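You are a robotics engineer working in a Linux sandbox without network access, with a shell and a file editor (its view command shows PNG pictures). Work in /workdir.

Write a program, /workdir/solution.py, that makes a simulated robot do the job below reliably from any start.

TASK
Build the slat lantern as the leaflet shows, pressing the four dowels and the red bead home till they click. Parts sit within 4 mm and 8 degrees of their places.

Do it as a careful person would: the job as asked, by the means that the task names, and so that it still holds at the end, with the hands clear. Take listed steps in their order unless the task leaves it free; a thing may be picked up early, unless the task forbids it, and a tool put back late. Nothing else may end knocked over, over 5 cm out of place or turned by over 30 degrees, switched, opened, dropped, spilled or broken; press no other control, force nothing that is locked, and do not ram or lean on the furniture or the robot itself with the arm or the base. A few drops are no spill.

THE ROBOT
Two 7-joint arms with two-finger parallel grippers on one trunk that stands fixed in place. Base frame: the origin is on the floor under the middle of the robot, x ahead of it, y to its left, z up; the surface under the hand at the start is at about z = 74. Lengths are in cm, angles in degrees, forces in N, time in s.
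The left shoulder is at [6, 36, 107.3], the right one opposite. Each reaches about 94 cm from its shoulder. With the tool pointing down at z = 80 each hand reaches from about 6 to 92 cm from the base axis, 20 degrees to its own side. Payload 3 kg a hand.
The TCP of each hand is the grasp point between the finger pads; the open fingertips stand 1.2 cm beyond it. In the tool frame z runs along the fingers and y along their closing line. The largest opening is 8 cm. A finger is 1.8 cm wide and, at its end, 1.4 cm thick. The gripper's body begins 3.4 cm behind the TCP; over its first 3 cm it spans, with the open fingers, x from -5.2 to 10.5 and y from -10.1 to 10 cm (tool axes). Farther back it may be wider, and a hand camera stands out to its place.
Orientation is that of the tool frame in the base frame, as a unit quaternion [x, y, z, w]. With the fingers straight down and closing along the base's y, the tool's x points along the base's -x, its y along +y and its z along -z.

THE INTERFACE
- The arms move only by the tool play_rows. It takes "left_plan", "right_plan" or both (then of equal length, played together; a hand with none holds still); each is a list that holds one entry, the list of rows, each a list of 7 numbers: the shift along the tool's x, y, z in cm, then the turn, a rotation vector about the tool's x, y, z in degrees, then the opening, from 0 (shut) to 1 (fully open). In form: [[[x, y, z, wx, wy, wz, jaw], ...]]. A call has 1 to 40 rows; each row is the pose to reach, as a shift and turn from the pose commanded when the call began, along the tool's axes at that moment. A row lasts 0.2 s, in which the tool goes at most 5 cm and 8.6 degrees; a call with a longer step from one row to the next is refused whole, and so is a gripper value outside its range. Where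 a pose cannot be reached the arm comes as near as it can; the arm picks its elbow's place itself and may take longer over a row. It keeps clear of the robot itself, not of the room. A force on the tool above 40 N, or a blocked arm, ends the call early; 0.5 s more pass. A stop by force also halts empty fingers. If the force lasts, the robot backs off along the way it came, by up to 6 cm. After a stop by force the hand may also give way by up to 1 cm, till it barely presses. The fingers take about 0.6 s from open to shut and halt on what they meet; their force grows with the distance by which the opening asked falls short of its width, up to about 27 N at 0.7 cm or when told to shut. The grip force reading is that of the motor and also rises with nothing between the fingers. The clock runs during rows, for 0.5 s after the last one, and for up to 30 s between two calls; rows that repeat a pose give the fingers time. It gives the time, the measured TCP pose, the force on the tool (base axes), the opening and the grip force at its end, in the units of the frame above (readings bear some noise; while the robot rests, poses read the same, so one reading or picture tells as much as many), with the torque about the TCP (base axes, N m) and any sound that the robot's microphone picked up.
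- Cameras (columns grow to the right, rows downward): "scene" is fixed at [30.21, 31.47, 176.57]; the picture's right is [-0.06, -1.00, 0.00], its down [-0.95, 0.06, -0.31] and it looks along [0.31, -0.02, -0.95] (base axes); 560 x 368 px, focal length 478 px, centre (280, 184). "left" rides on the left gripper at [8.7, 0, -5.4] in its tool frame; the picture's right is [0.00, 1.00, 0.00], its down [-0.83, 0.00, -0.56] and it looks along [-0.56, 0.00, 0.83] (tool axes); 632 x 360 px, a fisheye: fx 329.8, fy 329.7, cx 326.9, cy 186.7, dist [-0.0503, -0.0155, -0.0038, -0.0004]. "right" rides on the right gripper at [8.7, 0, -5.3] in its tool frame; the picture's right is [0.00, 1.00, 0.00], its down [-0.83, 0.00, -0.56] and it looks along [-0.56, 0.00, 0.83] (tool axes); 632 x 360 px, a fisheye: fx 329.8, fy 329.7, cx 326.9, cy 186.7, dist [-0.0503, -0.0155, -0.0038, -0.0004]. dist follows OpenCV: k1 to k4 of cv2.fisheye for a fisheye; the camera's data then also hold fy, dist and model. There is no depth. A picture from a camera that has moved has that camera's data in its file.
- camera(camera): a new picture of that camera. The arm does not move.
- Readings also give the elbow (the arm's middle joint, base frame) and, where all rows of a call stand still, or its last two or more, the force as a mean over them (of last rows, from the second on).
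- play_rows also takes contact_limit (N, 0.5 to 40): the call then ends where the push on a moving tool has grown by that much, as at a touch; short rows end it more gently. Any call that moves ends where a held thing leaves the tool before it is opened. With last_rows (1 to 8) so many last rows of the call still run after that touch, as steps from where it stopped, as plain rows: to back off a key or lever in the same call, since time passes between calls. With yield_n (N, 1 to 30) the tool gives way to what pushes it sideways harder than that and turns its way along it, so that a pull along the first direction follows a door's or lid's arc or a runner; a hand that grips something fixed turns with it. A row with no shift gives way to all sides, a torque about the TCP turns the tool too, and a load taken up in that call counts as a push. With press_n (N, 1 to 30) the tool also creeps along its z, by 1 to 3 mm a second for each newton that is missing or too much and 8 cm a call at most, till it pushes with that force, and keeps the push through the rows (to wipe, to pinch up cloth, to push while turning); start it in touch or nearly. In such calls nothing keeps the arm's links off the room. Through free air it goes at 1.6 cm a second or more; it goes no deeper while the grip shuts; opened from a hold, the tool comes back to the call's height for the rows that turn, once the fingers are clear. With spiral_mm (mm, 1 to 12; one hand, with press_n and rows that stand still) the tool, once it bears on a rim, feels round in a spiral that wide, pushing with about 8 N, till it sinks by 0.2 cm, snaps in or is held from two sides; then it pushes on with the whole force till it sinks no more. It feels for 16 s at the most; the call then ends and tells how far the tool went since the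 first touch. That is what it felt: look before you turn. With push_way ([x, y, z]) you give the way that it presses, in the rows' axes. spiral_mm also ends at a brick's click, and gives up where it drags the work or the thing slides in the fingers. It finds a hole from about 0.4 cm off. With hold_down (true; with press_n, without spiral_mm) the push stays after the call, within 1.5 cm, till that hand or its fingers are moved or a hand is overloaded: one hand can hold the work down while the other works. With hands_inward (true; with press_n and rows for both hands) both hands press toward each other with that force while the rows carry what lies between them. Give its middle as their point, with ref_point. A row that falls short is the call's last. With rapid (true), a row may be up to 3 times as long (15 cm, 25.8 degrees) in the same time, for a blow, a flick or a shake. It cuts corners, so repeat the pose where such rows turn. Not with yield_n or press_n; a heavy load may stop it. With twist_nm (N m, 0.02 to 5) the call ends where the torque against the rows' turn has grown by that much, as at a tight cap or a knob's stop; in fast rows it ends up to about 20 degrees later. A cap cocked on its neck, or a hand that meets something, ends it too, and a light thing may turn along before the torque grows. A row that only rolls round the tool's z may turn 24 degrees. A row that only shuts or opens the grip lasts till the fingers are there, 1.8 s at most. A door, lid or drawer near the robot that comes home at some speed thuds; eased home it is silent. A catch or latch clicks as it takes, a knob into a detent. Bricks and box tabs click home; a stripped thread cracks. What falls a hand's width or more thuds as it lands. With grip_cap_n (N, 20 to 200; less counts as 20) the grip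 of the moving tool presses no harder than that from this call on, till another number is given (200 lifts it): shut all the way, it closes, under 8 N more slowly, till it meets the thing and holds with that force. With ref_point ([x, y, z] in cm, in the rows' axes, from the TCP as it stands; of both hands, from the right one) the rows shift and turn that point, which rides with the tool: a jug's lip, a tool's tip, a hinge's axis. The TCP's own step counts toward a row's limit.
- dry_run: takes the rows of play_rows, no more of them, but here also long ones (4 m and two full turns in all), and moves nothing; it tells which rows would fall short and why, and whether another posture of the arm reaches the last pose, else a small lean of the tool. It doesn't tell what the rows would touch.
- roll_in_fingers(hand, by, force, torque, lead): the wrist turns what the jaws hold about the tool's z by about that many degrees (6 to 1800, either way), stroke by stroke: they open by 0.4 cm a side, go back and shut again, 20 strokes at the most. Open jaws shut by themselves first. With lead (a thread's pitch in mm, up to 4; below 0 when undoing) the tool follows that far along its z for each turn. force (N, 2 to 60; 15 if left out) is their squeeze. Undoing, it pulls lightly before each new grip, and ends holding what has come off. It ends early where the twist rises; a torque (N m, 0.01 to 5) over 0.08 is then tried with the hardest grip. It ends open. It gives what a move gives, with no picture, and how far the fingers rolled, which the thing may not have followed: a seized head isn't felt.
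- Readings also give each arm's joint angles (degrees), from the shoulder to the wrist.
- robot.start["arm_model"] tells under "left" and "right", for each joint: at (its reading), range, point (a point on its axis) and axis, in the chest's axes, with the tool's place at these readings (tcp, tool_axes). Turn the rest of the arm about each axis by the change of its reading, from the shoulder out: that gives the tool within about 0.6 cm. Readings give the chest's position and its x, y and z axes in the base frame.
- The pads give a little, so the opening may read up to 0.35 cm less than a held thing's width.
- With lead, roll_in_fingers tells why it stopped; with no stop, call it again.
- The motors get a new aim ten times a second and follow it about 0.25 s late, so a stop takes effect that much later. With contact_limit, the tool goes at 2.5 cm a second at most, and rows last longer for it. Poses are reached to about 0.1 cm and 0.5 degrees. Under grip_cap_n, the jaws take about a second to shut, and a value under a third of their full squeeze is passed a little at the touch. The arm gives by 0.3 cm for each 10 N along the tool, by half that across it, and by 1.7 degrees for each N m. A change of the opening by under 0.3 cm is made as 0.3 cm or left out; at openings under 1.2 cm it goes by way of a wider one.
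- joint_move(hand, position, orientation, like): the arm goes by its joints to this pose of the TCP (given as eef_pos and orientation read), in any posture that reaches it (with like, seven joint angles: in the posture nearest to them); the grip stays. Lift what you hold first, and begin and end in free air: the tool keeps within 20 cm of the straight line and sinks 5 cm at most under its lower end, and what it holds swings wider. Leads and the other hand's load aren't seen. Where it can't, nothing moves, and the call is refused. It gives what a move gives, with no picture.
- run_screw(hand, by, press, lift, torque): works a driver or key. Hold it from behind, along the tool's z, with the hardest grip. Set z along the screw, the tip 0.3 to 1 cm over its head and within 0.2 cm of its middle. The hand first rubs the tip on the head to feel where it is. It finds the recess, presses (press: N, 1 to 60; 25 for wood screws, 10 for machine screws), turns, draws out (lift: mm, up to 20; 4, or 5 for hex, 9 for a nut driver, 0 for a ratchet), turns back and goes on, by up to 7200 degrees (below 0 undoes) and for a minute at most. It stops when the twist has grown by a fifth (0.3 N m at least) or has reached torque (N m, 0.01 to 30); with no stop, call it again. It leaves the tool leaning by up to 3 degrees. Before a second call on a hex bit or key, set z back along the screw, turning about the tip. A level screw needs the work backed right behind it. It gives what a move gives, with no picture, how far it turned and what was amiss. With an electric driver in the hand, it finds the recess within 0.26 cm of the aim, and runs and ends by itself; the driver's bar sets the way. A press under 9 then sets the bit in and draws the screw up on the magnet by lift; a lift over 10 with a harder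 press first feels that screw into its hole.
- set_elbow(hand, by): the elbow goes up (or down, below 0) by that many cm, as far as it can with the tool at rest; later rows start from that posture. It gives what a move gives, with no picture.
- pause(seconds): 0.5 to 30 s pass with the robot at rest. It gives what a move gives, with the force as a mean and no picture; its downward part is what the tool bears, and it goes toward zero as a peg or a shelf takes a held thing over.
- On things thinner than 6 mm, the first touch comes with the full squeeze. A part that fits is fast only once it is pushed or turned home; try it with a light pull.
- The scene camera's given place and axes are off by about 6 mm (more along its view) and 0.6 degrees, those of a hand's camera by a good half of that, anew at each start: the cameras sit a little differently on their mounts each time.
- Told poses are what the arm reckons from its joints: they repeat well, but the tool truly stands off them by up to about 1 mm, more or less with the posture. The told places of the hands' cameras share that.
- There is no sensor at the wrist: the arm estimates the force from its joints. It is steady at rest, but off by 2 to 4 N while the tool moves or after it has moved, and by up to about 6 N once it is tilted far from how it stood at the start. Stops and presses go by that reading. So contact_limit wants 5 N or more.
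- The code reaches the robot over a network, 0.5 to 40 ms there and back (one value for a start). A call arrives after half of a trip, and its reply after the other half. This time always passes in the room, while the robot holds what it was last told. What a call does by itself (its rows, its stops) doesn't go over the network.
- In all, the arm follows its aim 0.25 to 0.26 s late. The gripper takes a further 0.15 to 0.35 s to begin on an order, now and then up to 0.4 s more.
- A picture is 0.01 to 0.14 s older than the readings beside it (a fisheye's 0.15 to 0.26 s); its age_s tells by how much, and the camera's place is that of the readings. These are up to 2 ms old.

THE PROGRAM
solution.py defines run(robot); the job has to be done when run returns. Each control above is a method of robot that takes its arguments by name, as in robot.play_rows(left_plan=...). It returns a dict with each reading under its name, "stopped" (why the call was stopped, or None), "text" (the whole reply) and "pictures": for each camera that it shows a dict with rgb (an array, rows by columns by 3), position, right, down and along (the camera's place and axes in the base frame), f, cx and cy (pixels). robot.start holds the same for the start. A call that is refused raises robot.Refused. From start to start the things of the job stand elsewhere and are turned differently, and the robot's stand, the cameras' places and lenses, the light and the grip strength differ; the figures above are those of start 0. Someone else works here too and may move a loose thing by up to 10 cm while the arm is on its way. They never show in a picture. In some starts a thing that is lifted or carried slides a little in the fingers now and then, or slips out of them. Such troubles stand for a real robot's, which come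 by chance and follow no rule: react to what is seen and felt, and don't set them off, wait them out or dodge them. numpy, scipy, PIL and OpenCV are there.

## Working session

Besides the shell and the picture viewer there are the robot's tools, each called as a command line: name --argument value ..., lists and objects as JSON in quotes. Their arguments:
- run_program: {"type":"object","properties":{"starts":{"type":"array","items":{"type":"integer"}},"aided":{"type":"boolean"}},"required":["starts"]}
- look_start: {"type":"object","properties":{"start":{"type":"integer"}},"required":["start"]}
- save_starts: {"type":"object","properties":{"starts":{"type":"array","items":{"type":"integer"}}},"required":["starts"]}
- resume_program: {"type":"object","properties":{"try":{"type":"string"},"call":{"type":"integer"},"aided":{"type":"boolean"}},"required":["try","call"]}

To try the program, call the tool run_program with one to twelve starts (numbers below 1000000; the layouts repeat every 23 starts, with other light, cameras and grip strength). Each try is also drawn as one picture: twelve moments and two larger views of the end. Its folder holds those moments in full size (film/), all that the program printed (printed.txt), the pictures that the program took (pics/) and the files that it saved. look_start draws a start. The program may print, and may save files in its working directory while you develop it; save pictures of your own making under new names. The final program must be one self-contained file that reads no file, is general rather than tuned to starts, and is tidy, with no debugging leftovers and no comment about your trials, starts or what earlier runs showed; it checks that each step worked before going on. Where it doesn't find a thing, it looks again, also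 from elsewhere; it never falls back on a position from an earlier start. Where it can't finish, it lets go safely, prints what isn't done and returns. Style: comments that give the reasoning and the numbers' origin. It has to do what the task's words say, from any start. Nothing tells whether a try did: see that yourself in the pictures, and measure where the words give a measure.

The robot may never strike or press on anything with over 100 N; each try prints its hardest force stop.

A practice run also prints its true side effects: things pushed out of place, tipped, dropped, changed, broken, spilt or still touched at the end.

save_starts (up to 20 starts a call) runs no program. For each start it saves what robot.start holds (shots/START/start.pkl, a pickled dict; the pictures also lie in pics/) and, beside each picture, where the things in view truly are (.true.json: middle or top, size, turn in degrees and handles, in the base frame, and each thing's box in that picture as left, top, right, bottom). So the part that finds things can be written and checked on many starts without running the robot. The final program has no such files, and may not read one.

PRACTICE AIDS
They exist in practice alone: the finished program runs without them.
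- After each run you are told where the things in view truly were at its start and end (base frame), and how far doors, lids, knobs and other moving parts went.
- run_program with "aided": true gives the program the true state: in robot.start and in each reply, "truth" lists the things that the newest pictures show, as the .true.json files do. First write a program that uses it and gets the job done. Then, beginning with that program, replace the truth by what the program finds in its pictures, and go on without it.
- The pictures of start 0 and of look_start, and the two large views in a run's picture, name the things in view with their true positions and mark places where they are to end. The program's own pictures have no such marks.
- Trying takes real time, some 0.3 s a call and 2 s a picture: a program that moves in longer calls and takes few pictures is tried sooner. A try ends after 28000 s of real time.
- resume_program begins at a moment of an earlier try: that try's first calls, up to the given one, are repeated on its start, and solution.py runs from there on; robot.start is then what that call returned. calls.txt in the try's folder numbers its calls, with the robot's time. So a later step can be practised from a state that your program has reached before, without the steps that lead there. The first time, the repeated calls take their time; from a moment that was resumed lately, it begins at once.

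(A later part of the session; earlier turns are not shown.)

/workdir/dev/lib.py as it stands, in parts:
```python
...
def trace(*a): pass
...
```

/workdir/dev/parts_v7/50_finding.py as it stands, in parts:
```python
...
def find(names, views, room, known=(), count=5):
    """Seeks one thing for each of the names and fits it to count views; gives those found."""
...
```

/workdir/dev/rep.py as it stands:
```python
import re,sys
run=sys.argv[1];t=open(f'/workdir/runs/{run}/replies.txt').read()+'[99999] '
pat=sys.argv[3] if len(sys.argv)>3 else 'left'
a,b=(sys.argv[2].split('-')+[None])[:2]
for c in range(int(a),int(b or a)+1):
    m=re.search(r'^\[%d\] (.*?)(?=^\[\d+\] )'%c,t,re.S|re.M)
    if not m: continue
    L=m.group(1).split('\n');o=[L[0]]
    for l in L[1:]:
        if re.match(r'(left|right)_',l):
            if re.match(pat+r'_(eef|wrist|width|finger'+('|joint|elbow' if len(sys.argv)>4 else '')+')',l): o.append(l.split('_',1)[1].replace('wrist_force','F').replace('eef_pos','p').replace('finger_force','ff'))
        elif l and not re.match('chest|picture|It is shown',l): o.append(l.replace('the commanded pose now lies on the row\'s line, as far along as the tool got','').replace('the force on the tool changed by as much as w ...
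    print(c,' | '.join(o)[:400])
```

run_program --starts '[127,128,129,130,131,132,133,134,135,136,137,138]'

```text
start 127: the program ran to its end; ended at 889 s after 410 calls; force stops 0; side effects: none; picture: runs/030_start127/film.png
truly, at the start (base frame, cm): lantern base middle [73.9, 16.5, 75.5], turned -86.0 degrees; battery tea light middle [74.8, 4.9, 75.7], turned 31.0 degrees; cut bottle shade middle [57.8, 4.6, 77.3], turned 133.0 degrees; red slat middle [63.2, 41.8, 74.7], turned 1.0 degrees; red slat middle [80.1, 49.0, 74.7], turned 160.0 degrees; orange slat middle [58.0, 15.0, 74.7], turned -136.0 degrees; orange slat middle [75.2, 32.8, 74.7], turned -8.0 degrees; yellow slat middle [66.9, 47.7, 74.7], turned 14.0 degrees; yellow slat middle [76.0, 37.5, 74.7], turned 0.0 degrees; green slat middle [61.5, 37.2, 74.7], turned 5.0 degrees; green slat middle [78.2, 42.7, 74.7], turned -2.0 degrees; blue slat middle [60.5, 29.2, 74.7], turned 23.0 degrees; blue slat middle [74.7, 26.7, 74.7], turned -9.0 degrees; lantern roof middle [67.4, -11.9, 75.8], turned -88.0 degrees; dowel middle [79.5, -0.5, 79.5], turned -180.0 degrees; dowel middle [79.5, -4.5, 79.5], turned -180.0 degrees
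truly, at the end (base frame, cm): lantern base middle [73.9, 16.5, 75.5], turned -86.0 degrees; cut bottle shade middle [73.9, 16.5, 79.7], turned 154.0 degrees; red slat middle [78.1, 16.8, 77.1], turned -86.0 degrees; red slat middle [69.6, 16.3, 77.1], turned 94.0 degrees; orange slat middle [73.6, 20.7, 78.6], turned -176.0 degrees; orange slat middle [74.2, 12.2, 78.6], turned 4.0 degrees; yellow slat middle [69.6, 16.2, 80.1], turned -86.0 degrees; yellow slat middle [78.1, 16.7, 80.1], turned -86.0 degrees; green slat middle [74.2, 12.2, 81.6], turned 4.0 degrees; green slat middle [73.6, 20.7, 81.6], turned 4.0 degrees; blue slat middle [78.2, 16.7, 83.1], turned -86.0 degrees; blue slat middle [69.6, 16.2, 83.1], turned 95.0 degrees; lantern roof middle [74.0, 16.4, 85.7], turned -86.0 degrees; dowel middle [69.3, 20.4, 80.2], turned -165.0 degrees; dowel middle [69.9, 11.9, 80.1], turned -160.0 degrees; dowel middle [77.9, 21.1, 80.1], turned -146.0 degrees
The lantern is built.

start 128: the program ran to its end; ended at 1170 s after 563 calls; force stops 0; side effects: ln slat9 on the floor; picture: runs/030_start128/film.png
truly, at the start (base frame, cm): lantern base middle [72.4, 16.3, 75.5], turned -18.0 degrees; battery tea light middle [70.4, -0.4, 75.7], turned -95.0 degrees; cut bottle shade middle [61.8, 0.9, 77.3], turned -156.0 degrees; red slat middle [65.5, 42.6, 74.7], turned 165.0 degrees; red slat middle [76.2, 47.8, 74.7], turned 2.0 degrees; orange slat middle [58.0, 20.8, 74.7], turned -120.0 degrees; orange slat middle [75.7, 32.4, 74.7], turned -1.0 degrees; yellow slat middle [59.6, 48.3, 74.7], turned -8.0 degrees; yellow slat middle [75.6, 36.8, 74.7], turned -9.0 degrees; green slat middle [60.8, 37.1, 74.7], turned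 -9.0 degrees; green slat middle [87.8, 45.2, 74.7], turned 85.0 degrees; blue slat middle [60.7, 32.4, 74.7], turned -3.0 degrees; blue slat middle [73.7, 27.9, 74.7], turned -9.0 degrees; lantern roof middle [66.3, -12.8, 75.8], turned 25.0 degrees; dowel middle [79.5, -0.5, 79.5], turned -180.0 degrees; dowel middle [79.5, -4.5, 79.5], turned -180.0 degrees
truly, at the end (base frame, cm): lantern base middle [72.3, 16.3, 75.5], turned -17.0 degrees; battery tea light middle [72.4, 16.3, 78.1], turned -82.0 degrees; cut bottle shade middle [72.4, 16.3, 79.7], turned -140.0 degrees; red slat middle [73.6, 20.4, 77.1], turned 163.0 degrees; red slat middle [71.0, 12.2, 77.1], turned -18.0 degrees; orange slat middle [68.2, 17.6, 78.6], turned -107.0 degrees; orange slat middle [76.5, 15.0, 78.6], turned 73.0 degrees; yellow slat middle [71.1, 12.1, 80.1], turned -17.0 degrees; yellow slat middle [73.6, 20.4, 80.1], turned -17.0 degrees; green slat middle [76.5, 15.0, 81.6], turned 73.0 degrees; green slat middle [68.2, 17.5, 81.6], turned 74.0 degrees; blue slat middle [73.6, 20.4, 83.1], turned -17.0 degrees; lantern roof middle [66.3, -12.8, 75.8], turned 25.0 degrees; dowel middle [67.0, 13.5, 80.2], turned -173.0 degrees; dowel middle [69.5, 21.7, 80.1], turned -152.0 degrees; dowel middle [75.2, 10.9, 80.2], turned -150.0 degrees
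the left hand was stopped on its way (stopped in row 11 (left hand): the held thing left the tool; the commanded pose is now the measured one)
no blue slat is to be found
no blue slat is to be found
no blue slat is to be found
no blue slat is to be found
no blue slat is to be found
no blue slat is to be found
no blue slat is to be found
no blue slat is to be found
Not done: blue slat, roof, bead

start 129: the program ran to its end; ended at 807 s after 387 calls; force stops 0; side effects: none; picture: runs/030_start129/film.png
truly, at the start (base frame, cm): lantern base middle [73.1, 14.3, 75.5], turned -89.0 degrees; battery tea light middle [60.8, 18.0, 75.7], turned -23.0 degrees; cut bottle shade middle [72.6, 1.1, 77.3], turned -127.0 degrees; red slat middle [60.5, 43.0, 74.7], turned 3.0 degrees; red slat middle [73.9, 44.8, 74.7], turned -130.0 degrees; orange slat middle [59.6, 28.5, 74.7], turned 4.0 degrees; orange slat middle [75.1, 32.6, 74.7], turned 12.0 degrees; yellow slat middle [62.5, 47.7, 74.7], turned -10.0 degrees; yellow slat middle [76.0, 37.5, 74.7], turned 0.0 degrees; green slat middle [59.9, 36.4, 74.7], turned 4.0 degrees; green slat middle [83.6, 45.7, 74.7], turned -78.0 degrees; blue slat middle [61.5, 32.5, 74.7], turned 0.0 degrees; blue slat middle [75.7, 25.2, 74.7], turned -3.0 degrees; lantern roof middle [63.7, -13.5, 75.8], turned 89.0 degrees; dowel middle [79.5, -0.5, 79.5], turned -180.0 degrees; dowel middle [79.5, -4.5, 79.5], turned -180.0 degrees
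truly, at the end (base frame, cm): lantern base middle [73.1, 14.4, 75.5], turned -89.0 degrees; cut bottle shade middle [73.1, 14.3, 79.7], turned -113.0 degrees; red slat middle [77.4, 14.5, 77.1], turned -89.0 degrees; red slat middle [68.9, 14.3, 77.1], turned 92.0 degrees; orange slat middle [73.0, 18.6, 78.6], turned 1.0 degrees; orange slat middle [73.2, 10.1, 78.6], turned 2.0 degrees; yellow slat middle [68.8, 14.3, 80.1], turned -88.0 degrees; yellow slat middle [77.4, 14.5, 80.1], turned -89.0 degrees; green slat middle [73.3, 10.1, 81.6], turned 2.0 degrees; green slat middle [73.1, 18.7, 81.6], turned -179.0 degrees; blue slat middle [77.4, 14.6, 83.1], turned -89.0 degrees; blue slat middle [68.9, 14.4, 83.1], turned -89.0 degrees; lantern roof middle [73.2, 14.6, 85.7], turned 91.0 degrees; dowel middle [68.8, 18.7, 80.2], turned -169.0 degrees; dowel middle [68.9, 10.0, 80.2], turned -164.0 degrees; dowel middle [77.4, 18.8, 80.1], turned -149.0 degrees
The lantern is built.

start 130: the program ran to its end; ended at 798 s after 374 calls; force stops 0; side effects: none; picture: runs/030_start130/film.png
truly, at the start (base frame, cm): lantern base middle [74.9, 13.7, 75.5], turned -88.0 degrees; battery tea light middle [79.3, 25.8, 75.7], turned -95.0 degrees; cut bottle shade middle [62.3, 6.3, 77.3], turned 64.0 degrees; red slat middle [64.4, 43.6, 74.7], turned 6.0 degrees; red slat middle [77.4, 48.1, 74.7], turned 5.0 degrees; orange slat middle [64.0, 27.1, 74.7], turned 4.0 degrees; orange slat middle [76.0, 32.5, 74.7], turned 0.0 degrees; yellow slat middle [63.4, 48.0, 74.7], turned 4.0 degrees; yellow slat middle [75.6, 38.6, 74.7], turned -10.0 degrees; green slat middle [59.0, 37.1, 74.7], turned 0.0 degrees; green slat middle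 [80.7, 42.9, 74.7], turned -180.0 degrees; blue slat middle [60.6, 32.6, 74.7], turned -9.0 degrees; blue slat middle [60.8, 20.7, 74.7], turned 11.0 degrees; lantern roof middle [67.3, -8.6, 75.8], turned -16.0 degrees; dowel middle [79.5, -0.5, 79.5], turned -180.0 degrees; dowel middle [79.5, -4.5, 79.5], turned -180.0 degrees
truly, at the end (base frame, cm): lantern base middle [74.9, 13.7, 75.5], turned -88.0 degrees; cut bottle shade middle [75.0, 13.7, 79.7], turned 78.0 degrees; red slat middle [79.2, 13.8, 77.1], turned -88.0 degrees; red slat middle [70.6, 13.5, 77.1], turned -88.0 degrees; orange slat middle [74.8, 18.0, 78.6], turned 2.0 degrees; orange slat middle [75.0, 9.4, 78.6], turned 2.0 degrees; yellow slat middle [70.6, 13.6, 80.1], turned -89.0 degrees; yellow slat middle [79.3, 13.9, 80.1], turned -89.0 degrees; green slat middle [74.8, 18.0, 81.6], turned 2.0 degrees; green slat middle [75.0, 9.3, 81.6], turned -179.0 degrees; blue slat middle [79.2, 13.8, 83.1], turned -88.0 degrees; blue slat middle [70.6, 13.5, 83.1], turned -89.0 degrees; lantern roof middle [75.0, 13.5, 85.7], turned 1.0 degrees; dowel middle [70.5, 17.9, 80.1], turned -168.0 degrees; dowel middle [70.7, 9.3, 80.1], turned -163.0 degrees; dowel middle [79.1, 18.1, 80.2], turned -148.0 degrees
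The lantern is built.

start 131: the program ran to its end; ended at 980 s after 449 calls; force stops 0; side effects: none; picture: runs/030_start131/film.png
truly, at the start (base frame, cm): lantern base middle [73.8, 16.8, 75.5], turned -80.0 degrees; battery tea light middle [62.4, 3.0, 75.7], turned 158.0 degrees; cut bottle shade middle [71.5, 3.5, 77.3], turned 146.0 degrees; red slat middle [62.0, 42.5, 74.7], turned -4.0 degrees; red slat middle [74.5, 47.1, 74.7], turned -2.0 degrees; orange slat middle [60.4, 21.6, 74.7], turned 79.0 degrees; orange slat middle [75.8, 32.7, 74.7], turned 3.0 degrees; yellow slat middle [60.4, 47.3, 74.7], turned -11.0 degrees; yellow slat middle [75.0, 37.9, 74.7], turned 3.0 degrees; green slat middle [59.7, 37.0, 74.7], turned -9.0 degrees; green slat middle [86.5, 42.1, 74.7], turned 178.0 degrees; blue slat middle [62.6, 31.5, 74.7], turned -2.0 degrees; blue slat middle [75.6, 28.2, 74.7], turned -2.0 degrees; lantern roof middle [63.5, -8.3, 75.8], turned 174.0 degrees; dowel middle [79.5, -0.5, 79.5], turned -180.0 degrees; dowel middle [79.5, -4.5, 79.5], turned -180.0 degrees
truly, at the end (base frame, cm): lantern base middle [73.7, 17.2, 75.5], turned -80.0 degrees; cut bottle shade middle [73.8, 17.3, 79.7], turned 150.0 degrees; red slat middle [78.0, 18.0, 77.1], turned -80.0 degrees; red slat middle [69.5, 16.5, 77.1], turned -81.0 degrees; orange slat middle [74.5, 12.9, 78.6], turned -170.0 degrees; orange slat middle [73.1, 21.5, 78.6], turned 10.0 degrees; yellow slat middle [69.6, 16.5, 80.1], turned -80.0 degrees; yellow slat middle [78.0, 17.9, 80.1], turned -80.0 degrees; green slat middle [74.6, 12.9, 81.6], turned 10.0 degrees; green slat middle [73.0, 21.4, 81.6], turned -170.0 degrees;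 blue slat middle [77.9, 17.9, 83.1], turned -80.0 degrees; blue slat middle [69.5, 16.5, 83.1], turned -80.0 degrees; lantern roof middle [73.9, 17.1, 85.7], turned -170.0 degrees; dowel middle [68.8, 20.7, 80.1], turned -175.0 degrees; dowel middle [70.3, 12.2, 80.1], turned -154.0 degrees; dowel middle [77.2, 22.2, 80.1], turned -140.0 degrees
the fingers met something on their way to the orange slat
The lantern is built.

start 132: the program ran to its end; ended at 860 s after 408 calls; force stops 0; side effects: none; picture: runs/030_start132/film.png
truly, at the start (base frame, cm): lantern base middle [74.2, 15.5, 75.5], turned -86.0 degrees; battery tea light middle [73.7, -0.1, 75.7], turned 68.0 degrees; cut bottle shade middle [59.3, 2.2, 77.3], turned -153.0 degrees; red slat middle [60.3, 41.9, 74.7], turned -169.0 degrees; red slat middle [75.1, 47.7, 74.7], turned 164.0 degrees; orange slat middle [64.1, 28.7, 74.7], turned -4.0 degrees; orange slat middle [60.4, 17.8, 74.7], turned -138.0 degrees; yellow slat middle [61.9, 47.8, 74.7], turned -8.0 degrees; yellow slat middle [74.4, 37.2, 74.7], turned 0.0 degrees; green slat middle [60.3, 37.3, 74.7], turned 2.0 degrees; green slat middle [73.9, 41.8, 74.7], turned 4.0 degrees; blue slat middle [61.9, 32.8, 74.7], turned 4.0 degrees; blue slat middle [76.7, 28.6, 74.7], turned 136.0 degrees; lantern roof middle [68.3, -11.4, 75.8], turned -93.0 degrees; dowel middle [79.5, -0.5, 79.5], turned -180.0 degrees; dowel middle [79.5, -4.5, 79.5], turned -180.0 degrees
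truly, at the end (base frame, cm): lantern base middle [74.1, 15.5, 75.5], turned -86.0 degrees; cut bottle shade middle [74.3, 15.5, 79.7], turned -131.0 degrees; red slat middle [78.4, 15.8, 77.1], turned 93.0 degrees; red slat middle [69.9, 15.2, 77.1], turned 94.0 degrees; orange slat middle [74.4, 11.3, 78.6], turned 4.0 degrees; orange slat middle [73.9, 19.8, 78.6], turned -176.0 degrees; yellow slat middle [69.9, 15.2, 80.1], turned -86.0 degrees; yellow slat middle [78.4, 15.7, 80.1], turned -86.0 degrees; green slat middle [74.3, 11.2, 81.6], turned 3.0 degrees; green slat middle [74.0, 19.8, 81.6], turned 3.0 degrees; blue slat middle [78.5, 15.8, 83.1], turned -86.0 degrees; blue slat middle [69.9, 15.2, 83.1], turned 93.0 degrees; lantern roof middle [74.3, 15.4, 85.7], turned -87.0 degrees; dowel middle [69.6, 19.5, 80.1], turned -166.0 degrees; dowel middle [70.1, 10.9, 80.1], turned -162.0 degrees; dowel middle [78.2, 20.0, 80.1], turned -146.0 degrees
the tea light isn't where it was
The lantern is built.

start 133: the program ran to its end; ended at 1047 s after 485 calls; force stops 1, the hardest at 85 N; side effects: none; picture: runs/030_start133/film.png
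truly, at the start (base frame, cm): lantern base middle [74.5, 15.5, 75.5], turned -90.0 degrees; battery tea light middle [67.5, 3.9, 75.7], turned -137.0 degrees; cut bottle shade middle [60.6, 14.4, 77.3], turned -12.0 degrees; red slat middle [61.6, 43.4, 74.7], turned -2.0 degrees; red slat middle [79.9, 50.1, 74.7], turned 1.0 degrees; orange slat middle [61.5, 27.5, 74.7], turned 0.0 degrees; orange slat middle [76.0, 32.5, 74.7], turned 0.0 degrees; yellow slat middle [62.6, 48.6, 74.7], turned 2.0 degrees; yellow slat middle [76.0, 37.5, 74.7], turned 0.0 degrees; green slat middle [60.9, 37.8, 74.7], turned 170.0 degrees; green slat middle [76.2, 43.6, 74.7], turned 30.0 degrees; blue slat middle [60.7, 20.8, 74.7], turned 180.0 degrees; blue slat middle [75.3, 26.9, 74.7], turned 6.0 degrees; lantern roof middle [64.3, -12.4, 75.8], turned -23.0 degrees; dowel middle [79.5, -0.5, 79.5], turned -180.0 degrees; dowel middle [79.5, -4.5, 79.5], turned -180.0 degrees
truly, at the end (base frame, cm): lantern base middle [74.4, 15.6, 75.5], turned -90.0 degrees; cut bottle shade middle [74.5, 15.7, 79.7], turned -5.0 degrees; red slat middle [78.7, 15.6, 77.1], turned -90.0 degrees; red slat middle [70.1, 15.6, 77.1], turned -90.0 degrees; orange slat middle [74.4, 11.3, 78.6], turned 0.0 degrees; orange slat middle [74.4, 19.9, 78.6], turned 0.0 degrees; yellow slat middle [70.1, 15.6, 80.1], turned -90.0 degrees; yellow slat middle [78.7, 15.6, 80.1], turned -90.0 degrees; green slat middle [74.4, 11.3, 81.6], turned 180.0 degrees; green slat middle [74.4, 19.9, 81.6], turned 0.0 degrees; blue slat middle [78.6, 15.6, 83.1], turned 90.0 degrees; blue slat middle [70.2, 15.8, 83.1], turned -91.0 degrees; lantern roof middle [74.4, 15.9, 85.7], turned 0.0 degrees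; dowel middle [70.1, 20.0, 80.1], turned -166.0 degrees; dowel middle [70.1, 11.4, 80.2], turned -149.0 degrees; dowel middle [78.7, 20.0, 80.1], turned -150.0 degrees
the left hand was stopped on its way (stopped in row 8 (left hand): the held thing left the tool; the commanded pose is now the measured one)
The lantern is built.

start 134: the program ran to its end; ended at 1075 s after 487 calls; force stops 0; side effects: none; picture: runs/030_start134/film.png
truly, at the start (base frame, cm): lantern base middle [74.3, 17.5, 75.5], turned 98.0 degrees; battery tea light middle [83.9, -19.4, 75.7], turned -113.0 degrees; cut bottle shade middle [57.1, 4.7, 77.3], turned -90.0 degrees; red slat middle [64.4, 27.3, 74.7], turned 92.0 degrees; red slat middle [74.3, 46.5, 74.7], turned -172.0 degrees; orange slat middle [57.1, 19.4, 74.7], turned -112.0 degrees; orange slat middle [73.7, 32.3, 74.7], turned 1.0 degrees; yellow slat middle [60.5, 48.0, 74.7], turned -9.0 degrees; yellow slat middle [75.7, 37.2, 74.7], turned 4.0 degrees; green slat middle [62.3, 38.1, 74.7], turned -15.0 degrees; green slat middle [77.2, 42.1, 74.7], turned -4.0 degrees; blue slat middle [64.1, 5.8, 74.7], turned 90.0 degrees; blue slat middle [74.1, 28.0, 74.7], turned 7.0 degrees; lantern roof middle [65.2, -12.6, 75.8], turned 82.0 degrees; dowel middle [79.5, -0.5, 79.5], turned 180.0 degrees; dowel middle [79.5, -4.5, 79.5], turned 180.0 degrees
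truly, at the end (base frame, cm): lantern base middle [74.3, 17.6, 75.5], turned 98.0 degrees; cut bottle shade middle [74.4, 17.5, 79.7], turned -82.0 degrees; red slat middle [78.6, 18.1, 77.1], turned 97.0 degrees; red slat middle [70.0, 17.0, 77.1], turned 98.0 degrees; orange slat middle [73.7, 21.9, 78.6], turned -172.0 degrees; orange slat middle [74.9, 13.3, 78.6], turned 8.0 degrees; yellow slat middle [70.0, 17.0, 80.1], turned -82.0 degrees; yellow slat middle [78.5, 18.2, 80.1], turned -83.0 degrees; green slat middle [74.9, 13.2, 81.6], turned 8.0 degrees; green slat middle [73.7, 21.8, 81.6], turned 8.0 degrees; blue slat middle [78.6, 18.2, 83.1], turned 98.0 degrees; blue slat middle [70.0, 16.9, 83.1], turned -82.0 degrees; lantern roof middle [74.3, 17.5, 85.7], turned 98.0 degrees; dowel middle [69.4, 21.2, 80.1], turned -162.0 degrees; dowel middle [70.6, 12.7, 80.1], turned -158.0 degrees; dowel middle [77.9, 22.4, 80.1], turned -142.0 degrees
the green slat hasn't stayed where it was put
the bead isn't seen as it should sit in the fingers
The lantern is built.

start 135: the program ran to its end; ended at 938 s after 440 calls; force stops 0; side effects: none; picture: runs/030_start135/film.png
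truly, at the start (base frame, cm): lantern base middle [74.1, 21.1, 75.5], turned -86.0 degrees; battery tea light middle [57.6, 15.9, 75.7], turned 157.0 degrees; cut bottle shade middle [60.7, 6.2, 77.3], turned 124.0 degrees; red slat middle [59.5, 47.1, 74.7], turned 8.0 degrees; red slat middle [74.6, 51.7, 74.7], turned 5.0 degrees; orange slat middle [61.3, 33.5, 74.7], turned -7.0 degrees; orange slat middle [73.8, 9.8, 74.7], turned 177.0 degrees; yellow slat middle [61.0, 53.1, 74.7], turned -9.0 degrees; yellow slat middle [60.3, 24.7, 74.7], turned -142.0 degrees; green slat middle [67.6, 41.5, 74.7], turned -5.0 degrees; green slat middle [73.9, 45.9, 74.7], turned 5.0 degrees; blue slat middle [61.5, 37.5, 74.7], turned 0.0 degrees; blue slat middle [74.4, 33.1, 74.7], turned -2.0 degrees; lantern roof middle [61.3, -7.7, 75.8], turned 36.0 degrees; dowel middle [79.5, 4.5, 79.5], turned -180.0 degrees; dowel middle [79.5, 0.5, 79.5], turned -180.0 degrees
truly, at the end (base frame, cm): lantern base middle [74.1, 21.1, 75.5], turned -86.0 degrees; cut bottle shade middle [74.1, 21.2, 79.7], turned 142.0 degrees; red slat middle [78.3, 21.3, 77.1], turned -86.0 degrees; red slat middle [69.7, 20.7, 77.1], turned -85.0 degrees; orange slat middle [73.8, 25.3, 78.6], turned 4.0 degrees; orange slat middle [74.5, 16.7, 78.6], turned -175.0 degrees; yellow slat middle [69.7, 20.8, 80.1], turned -85.0 degrees; yellow slat middle [78.4, 21.3, 80.1], turned 94.0 degrees; green slat middle [73.7, 25.3, 81.6], turned 3.0 degrees; green slat middle [74.4, 16.8, 81.6], turned 4.0 degrees; blue slat middle [78.4, 21.4, 83.1], turned -85.0 degrees; blue slat middle [69.8, 20.8, 83.1], turned -84.0 degrees; lantern roof middle [74.2, 21.0, 85.7], turned 95.0 degrees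; dowel middle [69.5, 25.0, 80.1], turned -176.0 degrees; dowel middle [70.1, 16.5, 80.2], turned -176.0 degrees; dowel middle [78.0, 25.7, 80.1], turned -147.0 degrees
the fingers met something on their way to the blue slat
The lantern is built.

start 136: the program ran to its end; ended at 1080 s after 430 calls; force stops 0; side effects: none; picture: runs/030_start136/film.png
truly, at the start (base frame, cm): lantern base middle [73.0, 15.8, 75.5], turned -86.0 degrees; battery tea light middle [61.4, 15.1, 75.7], turned -69.0 degrees; cut bottle shade middle [65.4, -0.7, 77.3], turned -14.0 degrees; red slat middle [60.2, 42.3, 74.7], turned 1.0 degrees; red slat middle [83.7, 48.4, 74.7], turned -8.0 degrees; orange slat middle [58.0, 23.3, 74.7], turned 21.0 degrees; orange slat middle [75.9, 32.4, 74.7], turned 3.0 degrees; yellow slat middle [67.3, 47.7, 74.7], turned -9.0 degrees; yellow slat middle [74.9, 36.9, 74.7], turned -4.0 degrees; green slat middle [62.0, 38.0, 74.7], turned -2.0 degrees; green slat middle [87.8, 42.9, 74.7], turned -5.0 degrees; blue slat middle [60.7, 32.4, 74.7], turned -3.0 degrees; blue slat middle [76.2, 27.0, 74.7], turned -6.0 degrees; lantern roof middle [88.8, -13.6, 75.8], turned 94.0 degrees; dowel middle [79.5, -0.5, 79.5], turned 180.0 degrees; dowel middle [79.5, -4.5, 79.5], turned 180.0 degrees
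truly, at the end (base frame, cm): lantern base middle [73.0, 15.8, 75.5], turned -86.0 degrees; battery tea light middle [73.0, 15.7, 78.1], turned -59.0 degrees; cut bottle shade middle [73.0, 15.7, 79.7], turned 7.0 degrees; red slat middle [77.3, 16.0, 77.2], turned -87.0 degrees; red slat middle [89.5, 48.2, 74.7], turned -8.0 degrees; orange slat middle [58.0, 23.3, 74.7], turned 21.0 degrees; orange slat middle [75.9, 32.4, 74.7], turned 3.0 degrees; yellow slat middle [67.3, 47.7, 74.7], turned -9.0 degrees; yellow slat middle [74.9, 36.9, 74.7], turned -4.0 degrees; green slat middle [62.0, 38.0, 74.7], turned -2.0 degrees; green slat middle [87.8, 42.9, 74.7], turned -5.0 degrees; blue slat middle [60.7, 32.4, 74.7], turned -3.0 degrees; blue slat middle [59.5, 8.1, 74.7], turned -90.0 degrees; lantern roof middle [88.8, -13.6, 75.8], turned 94.0 degrees; dowel middle [68.4, 19.8, 80.1], turned -170.0 degrees; dowel middle [69.0, 11.2, 80.1], turned -161.0 degrees
the left hand was stopped on its way (stopped in row 21 (left hand): the held thing left the tool; the commanded pose is now the measured one)
the right hand was stopped on its way (stopped in row 38 (right hand): the force on the tool changed by as much as was asked; the commanded pose now lies on the row's line, as far along as the tool got)
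the red slat hasn't gone where it was pushed
the red slat hasn't gone where it was pushed
there is no way to get at the red slat
there is no way to get at the red slat
there is no way to get at the red slat
there is no way to get at the red slat
there is no way to get at the red slat
there is no way to get at the red slat
there is no way to get at the red slat
Not done: red slat, orange slat, yellow slat, green slat, blue slat, roof, bead

start 137: the program ran to its end; ended at 973 s after 447 calls; force stops 0; side effects: none; picture: runs/030_start137/film.png
truly, at the start (base frame, cm): lantern base middle [74.1, 22.0, 75.5], turned -89.0 degrees; battery tea light middle [73.6, -7.6, 75.7], turned 110.0 degrees; cut bottle shade middle [73.7, 8.7, 77.3], turned 90.0 degrees; red slat middle [61.5, 52.3, 74.7], turned 177.0 degrees; red slat middle [62.6, 47.0, 74.7], turned 8.0 degrees; orange slat middle [62.8, 34.3, 74.7], turned 12.0 degrees; orange slat middle [90.4, 54.1, 74.7], turned -158.0 degrees; yellow slat middle [70.0, 58.8, 74.7], turned 159.0 degrees; yellow slat middle [75.4, 46.3, 74.7], turned -16.0 degrees; green slat middle [58.9, 17.1, 74.7], turned 18.0 degrees; green slat middle [76.3, 53.1, 74.7], turned 1.0 degrees; blue slat middle [62.6, 41.2, 74.7], turned 3.0 degrees; blue slat middle [76.0, 37.7, 74.7], turned -1.0 degrees; lantern roof middle [60.7, 4.1, 75.8], turned -64.0 degrees; dowel middle [79.5, 9.5, 79.5], turned 180.0 degrees; dowel middle [79.5, 5.5, 79.5], turned 180.0 degrees
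truly, at the end (base frame, cm): lantern base middle [73.9, 22.0, 75.5], turned -89.0 degrees; cut bottle shade middle [74.0, 21.9, 79.7], turned 103.0 degrees; red slat middle [69.6, 21.9, 77.1], turned 91.0 degrees; red slat middle [78.2, 22.1, 77.1], turned -89.0 degrees; orange slat middle [74.0, 17.7, 78.6], turned 2.0 degrees; orange slat middle [73.7, 26.4, 78.6], turned -178.0 degrees; yellow slat middle [69.6, 21.9, 80.1], turned 92.0 degrees; yellow slat middle [78.2, 22.1, 80.1], turned -88.0 degrees; green slat middle [73.8, 26.3, 81.6], turned 2.0 degrees; green slat middle [74.0, 17.8, 81.6], turned 2.0 degrees; blue slat middle [78.2, 22.2, 83.1], turned -87.0 degrees; blue slat middle [69.6, 21.9, 83.1], turned -88.0 degrees; lantern roof middle [74.0, 22.1, 85.7], turned -88.0 degrees; dowel middle [69.5, 26.2, 80.2], turned -179.0 degrees; dowel middle [69.7, 17.6, 80.1], turned -173.0 degrees; dowel middle [78.1, 26.5, 80.1], turned -179.0 degrees
the green slat isn't where it was
The lantern is built.

start 138: the program ran to its end; ended at 1262 s after 571 calls; force stops 0; side effects: none; picture: runs/030_start138/film.png
truly, at the start (base frame, cm): lantern base middle [73.5, 26.0, 75.5], turned -90.0 degrees; battery tea light middle [88.0, -1.6, 75.7], turned -119.0 degrees; cut bottle shade middle [63.9, 11.6, 77.3], turned -73.0 degrees; red slat middle [60.8, 49.5, 74.7], turned 13.0 degrees; red slat middle [76.1, 58.6, 74.7], turned 0.0 degrees; orange slat middle [74.1, 37.6, 74.7], turned -176.0 degrees; orange slat middle [74.2, 42.0, 74.7], turned 4.0 degrees; yellow slat middle [62.1, 58.1, 74.7], turned 9.0 degrees; yellow slat middle [73.7, 47.7, 74.7], turned 0.0 degrees; green slat middle [55.4, 30.2,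 74.7], turned -97.0 degrees; green slat middle [85.3, 51.8, 74.7], turned -8.0 degrees; blue slat middle [61.8, 39.6, 74.7], turned 79.0 degrees; blue slat middle [55.2, 13.7, 74.7], turned 97.0 degrees; lantern roof middle [66.8, -2.6, 75.8], turned -39.0 degrees; dowel middle [79.5, 9.5, 79.5], turned 180.0 degrees; dowel middle [79.5, 5.5, 79.5], turned 180.0 degrees
truly, at the end (base frame, cm): lantern base middle [73.4, 26.0, 75.5], turned -90.0 degrees; cut bottle shade middle [73.5, 25.9, 79.7], turned -67.0 degrees; red slat middle [77.8, 26.0, 77.1], turned -90.0 degrees; red slat middle [69.1, 26.0, 77.1], turned -90.0 degrees; orange slat middle [73.5, 21.7, 78.6], turned -180.0 degrees; orange slat middle [73.5, 30.2, 78.6], turned 0.0 degrees; yellow slat middle [69.2, 25.9, 80.1], turned -90.0 degrees; yellow slat middle [77.7, 25.9, 80.1], turned -90.0 degrees; green slat middle [73.5, 30.2, 81.6], turned 180.0 degrees; green slat middle [73.4, 21.6, 81.6], turned 1.0 degrees; blue slat middle [69.3, 25.8, 83.1], turned 90.0 degrees; blue slat middle [77.7, 25.9, 83.1], turned 90.0 degrees; lantern roof middle [73.6, 25.8, 85.7], turned 0.0 degrees; dowel middle [77.8, 21.6, 80.1], turned -179.0 degrees; dowel middle [77.7, 30.2, 80.1], turned -173.0 degrees; dowel middle [69.2, 21.6, 80.1], turned -179.0 degrees
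something is in the way of the tea light
the shade isn't where it was
the left hand was stopped on its way (stopped in row 8 (left hand): the held thing left the tool; the commanded pose is now the measured one)
The lantern is built.
```

```bash
cd /workdir; cat /tmp/mv2.txt | cut -c1-200; grep -n -i -E "overload|above 40|force on the tool (rose|was|is|exce)|backed" runs/030_start133/replies.txt | head -5 | cut -c1-300; grep -h "^stopped\|stopped in" runs/030_start133/replies.txt | cut -c1-130 | sed 's/row [0-9]*/row N/' | sort | uniq -c
```

```text
done 8 14
done 9 14
done 10 14
done 11 14
done 12 14
done 13 14
done 14 14
done 15 14
FAIL 16 18 green slat [86.5 42.1] [95.3 44.4] 178 3s NONE(green slat@[(95.3, 44.4)])
done 16 14
done 17 14
done 18 14
FAIL 19 0 tea light [ 84.  -19.3] [ 92.7 -20. ] -113 0s NONE(tea light@[(92.7, -20.0)])
done 19 14
done 20 14
      5 stopped in row N (left hand): the force on the tool changed by as much as was asked; the commanded pose now lies on the row's lin
      7 stopped in row N (left hand): the force on the tool changed by as much as was asked; the commanded pose now lies on the row's line
      1 stopped in row N (left hand): the force on the tool passed its limit at 85 N (the readings are from after the stop); the commanded
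      1 stopped in row N (left hand): the held thing left the tool; the commanded pose is now the measured one
```

```bash
cd /workdir && k=$(awk '/^\[[0-9]+\] /{c=$1} /passed its limit/{print c}' runs/030_start133/replies.txt | tr -d '[]'); echo call $k; python3 dev/rep.py 030_start133 $((k-3))-$((k+4)) left | cut -c1-330; awk -v k=$k '{n=substr($1,2)+0; if(n>=k-14 && n<=k+16) print}' runs/030_start133/trace.txt | cut -c1-220
```

```text
call 467
464 play_rows {} | time_s: 1016.8 | p: [74.38, 15.84, 87.87] | F: [-2.4, -7.6, 18.5] | width: 2.01 | ff: 25.0 | left joints allow a turn about the tool's z of: [230.0, -140.0]
465 play_rows {} | time_s: 1017.8 | p: [74.39, 15.85, 87.86] | F: [-1.7, -8.1, 21.4] | width: 2.01 | ff: 25.2 | left joints allow a turn about the tool's z of: [230.0, -140.0]
466 play_rows {} | time_s: 1018.7 | p: [74.38, 15.87, 87.85] | F: [-1.3, -7.7, 25.5] | width: 2.01 | ff: 24.9 | left joints allow a turn about the tool's z of: [230.0, -140.0]
467 play_rows {} | time_s: 1019.7 | p: [74.47, 15.91, 87.83] | F: [-1.7, -4.4, 6.0] | width: 2.01 | ff: 24.9 | left joints allow a turn about the tool's z of: [230.0, -140.0] | stops so far: 1, the hardest at 85 N | stopped in row 2 (left hand): the force on the tool passed its limit at 85 N (the readings are from after the stop
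468 play_rows {} | time_s: 1021.2 | p: [74.51, 16.0, 87.75] | F: [-0.9, -2.4, 2.6] | width: 2.79 | ff: 0.1 | left joints allow a turn about the tool's z of: [230.0, -140.0] | stops so far: 1, the hardest at 85 N
469 play_rows {} | time_s: 1023.1 | p: [74.45, 15.97, 94.22] | F: [-1.1, -0.9, 0.7] | width: 2.79 | ff: 0.0 | left joints allow a turn about the tool's z of: [230.0, -130.0] | stops so far: 1, the hardest at 85 N
470 camera {'camera': 'left'} | taken
471 play_rows {} | time_s: 1024.9 | p: [74.46, 15.97, 94.22] | F: [-1.1, -0.9, 0.8] | width: 0.0 | ff: 19.5 | left joints allow a turn about the tool's z of: [230.0, -130.0] | stops so far: 1, the hardest at 85 N
[453] refit bead 0.97 [-0.02  0.05  0.  ] 0.00
[454] down None [-0.02 -0.    0.01] [-0.5 -1.4  1. ] [ 26.8  45.1   9.4 102.1 -11.9  33.9   7.2]
[455] gripped bead 2.01 [-0.5 -1.4  1. ] (-0.02,-0.00,1.66 r[ -0.  179.9   0. ])
[456] lifted None 2.01 [ 0.4 -2.1 -1. ]
[457] travel left 12 None [74.31 15.76 90.73] [12.2 39.   5.4 86.2 -3.8 55.   3.7] [ 31.49  29.73 126.67]
[458] lantern 0.66 [-0.    0.01  0.  ] -0.07 
[458] sits roof 0.79 [-0.01  0.    0.04] (0.01,0.01,9.98 r[ 0.  -0.2  0.3]) top [-0.    0.01 13.58]
[458] load bead 1.00 (-0.07,0.01,-0.00 r[0. 0. 0.])
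[458] aim [ 0.2  -0.14  0.11] [ 0.36  0.03 -0.12] [12.2 39.   5.4 86.2 -3.8 55.   3.7]
[460] lower stopped in row 7 (left hand): the force on the tool changed by as much as was asked; the commanded pose now lies on the row's line, as far along as the tool got [0.03 0.01 1.11] [-1.7 -2.1  2.2] 2.01
[461] spiral -0.10 [-0.18  0.25 -0.1 ] [-2.7 -8.6 12.9] False
[462] press None False [ 0.   -0.03 -0.12] [ 0.1  -0.13  0.  ] [-1.1 -8.7 15. ] 2.01
[463] press None False [ 0.02 -0.03 -0.13] [ 0.08 -0.24  0.  ] [-3.5 -7.9 20.3] 2.01
[464] press None False [ 0.05 -0.03 -0.37] [ 0.08 -0.24  0.  ] [-2.4 -7.6 18.5] 2.01
[465] press None False [ 0.06 -0.02 -0.38] [-0.33  0.16 -0.24] [-1.7 -8.1 21.4] 2.01
[466] press None False [ 0.05  0.   -0.39] [ 0.1  -0.13  0.11] [-1.3 -7.7 25.5] 2.01
[467] press stopped in row 2 (left hand): the force on the tool passed its limit at 85 N (the readings are from after the stop); the commanded pose is now the measured one False [ 0.14  0.04 -0.41] [-0.11  0.01 -0.  ] [-
[470] lantern 0.66 [-0.01  0.23  0.  ] -0.59 
[470] sits bead 0.95 [0.   0.06 0.11] (0.06,-0.00,12.61 r[  -0.   -0. -105.]) top [ 0.06 -0.   14.71]
[472] travel left 2 None [74.51 15.97 98.36] [12.2 34.3  5.4 82.2 -3.7 63.8  3.4] [ 29.9   30.09 128.8 ]
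[473] refit base 0.58 [0.   0.01 0.  ] -0.05
[474] down None [ 0.04 -0.08  0.01] [-1.8 -0.7  3.1] [12.1 38.5  5.4 85.1 -3.7 56.8  3.4]
[475] lower None [-0.03 -0.03  0.43] [-4.3 -1.1  8.3] 0.00
[476] press None False [ 0.03 -0.05  0.03] [-0.17 -0.44 -0.01] [-4.5 -2.2 11.7] 0.00
[477] press None False [ 0.06 -0.05  0.02] [-0.1   0.13 -0.01] [-6.1 -2.1 16.3] 0.00
[478] press None False [ 0.05 -0.05  0.01] [-0.13 -0.1   0.11] [-4.6 -2.6 19. ] 0.00
[479] press None False [ 0.04 -0.03  0.  ] [-0.26 -0.2  -0.01] [-4.1 -4.1 21.6] 0.00
[480] press None True [ 0.03 -0.05 -0.1 ] [ 0.21 -0.14 -0.01] [-6.1 -3.5 25.4] 0.00
[481] eased [ 0.04 -0.05 -0.08] [-6.2 -1.2  8.8]
```

```bash
cd /workdir && python3 - <<'E'
import re,glob
for r in sorted(glob.glob('runs/0[23][4590]_start*')):
    if r<'runs/024':continue
    T=open(r+'/trace.txt').read()
    i=T.find('===== bead')
    if i<0: continue
    out=[]
    for l in T[i:].split('\n'):
        m=re.match(r'\[\d+\] (press|spiral|gripped bead|lower|eased)(.*)',l)
        if not m: continue
        V=[[float(x) for x in v.split()] for v in re.findall(r'\[([-\d. ]+)\]',m.group(2))]
        if m.group(1)=='press': out.append(f"{V[0][2]:.2f}/{V[2][2]:.0f}{'C' if 'True' in l else ''}")
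        elif m.group(1)=='spiral': out.append(f"sp({V[0][0]:.1f},{V[0][1]:.1f},{V[0][2]:.2f}|{V[1][0]:.0f},{V[1][1]:.0f},{V[1][2]:.0f}{'C' if 'True' in l else ''})")
        elif m.group(1)=='lower': out.append(f"L{V[0][2]:.2f}")
    print(r[5:].replace('start',''),' '.join(out))
E
```

```text
024_71 L1.21 sp(-0.2,-0.2,0.02|-1,1,1) 0.01/6 -0.00/9 -0.03/11 -0.22/12 -0.23/16 -0.32/18 -0.31/22 -0.32/26 -0.33/29 -0.29/2 L1.43 0.09/5 0.08/9 0.08/14 0.08/17 0.07/20 -0.01/23C
024_78 L1.20 sp(0.3,0.4,0.23|-6,-1,8) 0.22/12 0.13/15 -0.29/12 -0.30/15 -0.30/17 -0.31/23 -0.32/25 -0.32/30 -0.33/32 -0.37/36C
025_101 L0.39 0.07/5 0.06/9 0.05/12 0.01/16 -0.42/13C
025_102 L1.15 sp(-0.0,0.0,0.13|0,2,1) 0.12/6 0.12/9 0.11/12 0.10/17 0.09/20 0.02/24C
025_105 L1.25 sp(-0.4,0.1,0.36|-0,-2,2) 0.36/7 0.35/11 0.35/14 0.35/19 0.34/21 0.33/26 0.31/30 0.28/32 -0.27/27C
025_106 L0.44 0.13/5 0.13/8 0.12/11 0.11/16 0.00/18 -0.13/20C
025_96 L0.41 0.10/5 0.09/11 0.08/14 0.07/18 -0.04/20C
025_97 L1.17 sp(-0.1,-0.1,0.16|-0,-1,2) 0.15/6 0.14/9 0.13/13 0.03/16C
025_98 L0.42 0.09/6 0.07/9 -0.03/11C
029_115 L0.36 0.05/7 0.04/10 0.03/14 -0.05/17C
029_116 L0.46 0.14/5 0.14/9 0.13/12 0.04/16C
029_118 L0.43 0.09/5 -0.03/7C
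029_119 L0.97 0.44/-0 0.21/-0 0.10/3 0.09/6 0.05/10 -0.02/13C
029_120 L1.12 sp(-0.0,-0.0,0.15|0,-1,3) 0.12/8 0.11/11 0.10/14 0.09/18 -0.04/19C
029_121 L0.39 0.07/11 -0.03/13C
029_122 L0.43 0.12/6 0.11/9 0.10/12 0.07/16 -0.19/16C
029_124 L1.00 0.50/-1 0.20/2 0.18/4 0.15/7 0.13/12 0.01/14C
029_125 L1.11 sp(-0.1,-0.1,0.06|1,0,2C)
029_126 L1.11 sp(0.0,0.1,-0.01|-0,-0,-1C)
030_127 L1.12 sp(0.0,-0.0,0.14|-2,-1,2) 0.14/5 0.13/9 0.11/14 -0.00/17C
030_129 L1.15 sp(-0.1,0.1,0.16|-1,1,0) 0.15/4 0.15/8 0.14/11 0.13/16 0.13/18 0.02/24C
030_130 L1.13 sp(-0.1,-0.0,0.02|0,1,0C)
030_131 L0.35 0.04/4 0.03/10 0.03/13 0.02/18 0.01/21 -0.09/23C
030_132 L1.11 sp(-0.0,-0.0,0.13|0,1,1) 0.11/6 0.11/9 0.10/12 0.09/16 0.09/20 -0.02/23C
030_133 L1.11 sp(-0.2,0.2,-0.10|-3,-9,13) -0.12/15 -0.13/20 -0.37/18 -0.38/21 -0.39/26 -0.41/6 L0.43 0.03/12 0.02/16 0.01/19 0.00/22 -0.10/25C
030_134 L0.41 L0.43 0.12/10 0.11/15 0.02/17C
030_135 L1.21 sp(-0.1,-0.1,0.17|-1,2,4) 0.16/7 0.16/11 0.15/16 0.14/20 0.06/21C
030_137 L0.44 0.12/7 0.11/9 0.03/11C
030_138 L1.09 0.80/4 0.32/-0 0.13/2 0.11/7 0.10/10 0.07/14 0.00/16C
```

```bash
cd /workdir && for r in runs/02[2-9]_* runs/03*; do [ -f $r/replies.txt ] && awk -v r=$r '/^\[[0-9]+\] /{c=$1} /passed its limit/{match($0,/at [0-9]+ N/); print r, c, substr($0,RSTART,RLENGTH)}' $r/replies.txt | while read a c f; do echo "$a $c $f $(grep -F "$c " $a/trace.txt | head -1 | cut -c1-60) <- $(awk -v k=${c//[\[\]]/} '{n=substr($1,2)+0; if(n<=k && /=====/) l=$0} END{print substr(l,1,60)}' $a/trace.txt)"; done; done; echo; echo 128; grep -B9 -m1 TROUBLE runs/030_start128/trace.txt | cut -c1-230; echo 136;  grep -E "=====|TROUBLE|missing|pushed|gone" runs/030_start136/trace.txt | cut -c1-260 | sed -n '7,30p'
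```

```text
runs/023_start63 [554] at 50 N [554] travel left 14 stopped in row 26 (left hand): the forc <- [546] ===== green slat : shift green slat left [74.16 11.22 
runs/024_start71 [874] at 48 N [874] press stopped in row 1 (left hand): the force on the t <- [852] ===== bead : build bead left [58.48  3.83 74.  ] 0 0 3
runs/025_start97 [300] at 40 N [300] gripped yellow slat 1.72 [-0.9  0.2  0.6] (-0.05,0.00, <- [294] ===== yellow slat : build yellow slat left [61.55 43.0
runs/030_start133 [467] at 85 N [467] press stopped in row 2 (left hand): the force on the t <- [449] ===== bead : build bead left [58.37 -2.04 74.  ] 0 0 3

128
[372] lantern 0.83 [ 0.01 -0.02  0.  ] 0.20 
[372] sits blue slat 0.92 [-0.    0.01  0.03] (0.01,-4.31,8.43 r[0.  0.  0.5]) top [ 0.01 -4.31  9.93]
[372] ===== blue slat : build blue slat left [55.12  6.86 74.  ] 0 0 3.30 (0.00,4.30,8.40 r[ 0.  0. -0.])
[375] travel left 2 None [55.18  6.85 82.02] [ 31.2  27.2  -0.6 122.4   0.7  30.3 -59.8] [ 24.7   24.79 131.61]
[376] refit blue slat 0.99 [-0.01  0.    0.  ] 0.03
[377] down None [-0.04  0.01  0.02] [ 0.2  1.6 -0.4] [ 30.8  36.   -0.1 120.3   0.4  23.6 -59.6]
[378] gripped blue slat 1.75 [0.1 1.1 0.8] (-0.01,-0.00,1.52 r[-180.     0.     0.3])
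[379] lifted None 1.75 [-0.1  1.7  0.2]
[380] travel left 11 stopped in row 11 (left hand): the held thing left the tool; the commanded pose is now the measured one [59.2   8.3  82.51] [ 32.5  30.2  -5.  116.    4.8  34.1 -47.2] [ 25.79  24.21 130.51]
[380] TROUBLE the left hand was stopped on its way (stopped in row 11 (left hand): the held thing left the tool; the commanded pose is now the measured one)
136
[85] missing dowel None None
[85] missing dowel None None
[85] missing dowel None None
[85] ===== dowel : build dowel right [78.22  1.2  74.4 ] -44 0 2.30 (-4.30,-4.30,0.95 r[  0.   0. -30.])
[88] TROUBLE the right hand was stopped on its way (stopped in row 38 (right hand): the force on the tool changed by as much as was asked; the commanded pose now lies on the row's line, as far along as the tool got)
[110] missing rack (79.41,-6.62,74.00 r[ 0.   0.  90.1]) 0.00
[110] ===== dowel : build dowel left [ 79.42 -12.62  74.4 ] 36 0 2.30 (-4.30,-4.30,0.95 r[  -0.   -0. -105.])
[135] ===== dowel : build dowel left [79.46 -8.5  74.4 ] 28 0 2.30 (4.30,-4.30,0.95 r[  -0.   -0. -105.])
[160] ===== dowel : build dowel left [79.38 -4.48 74.4 ] 20 0 2.30 (-4.30,4.30,0.95 r[  -0.   -0. -120.])
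[186] ===== dowel : build dowel left [79.38 -0.5  74.4 ] 12 0 2.30 (4.30,4.30,0.95 r[  -0.   -0. -105.])
[211] ===== red slat : build red slat left [60.19 42.24 74.  ] 0 0 3.30 (-0.00,-4.30,2.40 r[  0.   0. 180.])
[227] ===== red slat : push red slat left [83.72 48.3  74.  ] 24 180 0.00 (Push(spot=array([ 4.5, -0.9,  1.5]), way=array([-0.,  1.,  0.]), longest=3.5, in_hole=False), np.float64(3.5))
[235] pushed None 3.50 3.52 [-2.4  0.3 -1.5]
[238] TROUBLE the red slat hasn't gone where it was pushed
[260] ===== red slat : push red slat left [84.43 48.79 74.  ] 24 270 0.00 (Push(spot=array([4.3, 0. , 1.5]), way=array([1, 0, 0]), longest=12, in_hole=True), np.float64(7.5))
[268] pushed None 7.50 7.49 [-1.1 -1.3 -1.8]
[271] TROUBLE the red slat hasn't gone where it was pushed
[294] gone red slat [77.62 49.7  74.  ]
[294] missing red slat (89.48,48.07,74.00 r[ 0.  -0.  -8.1]) 0.00
[294] TROUBLE there is no way to get at the red slat
[316] TROUBLE there is no way to get at the red slat
[339] TROUBLE there is no way to get at the red slat
[361] TROUBLE there is no way to get at the red slat
[384] TROUBLE there is no way to get at the red slat
```

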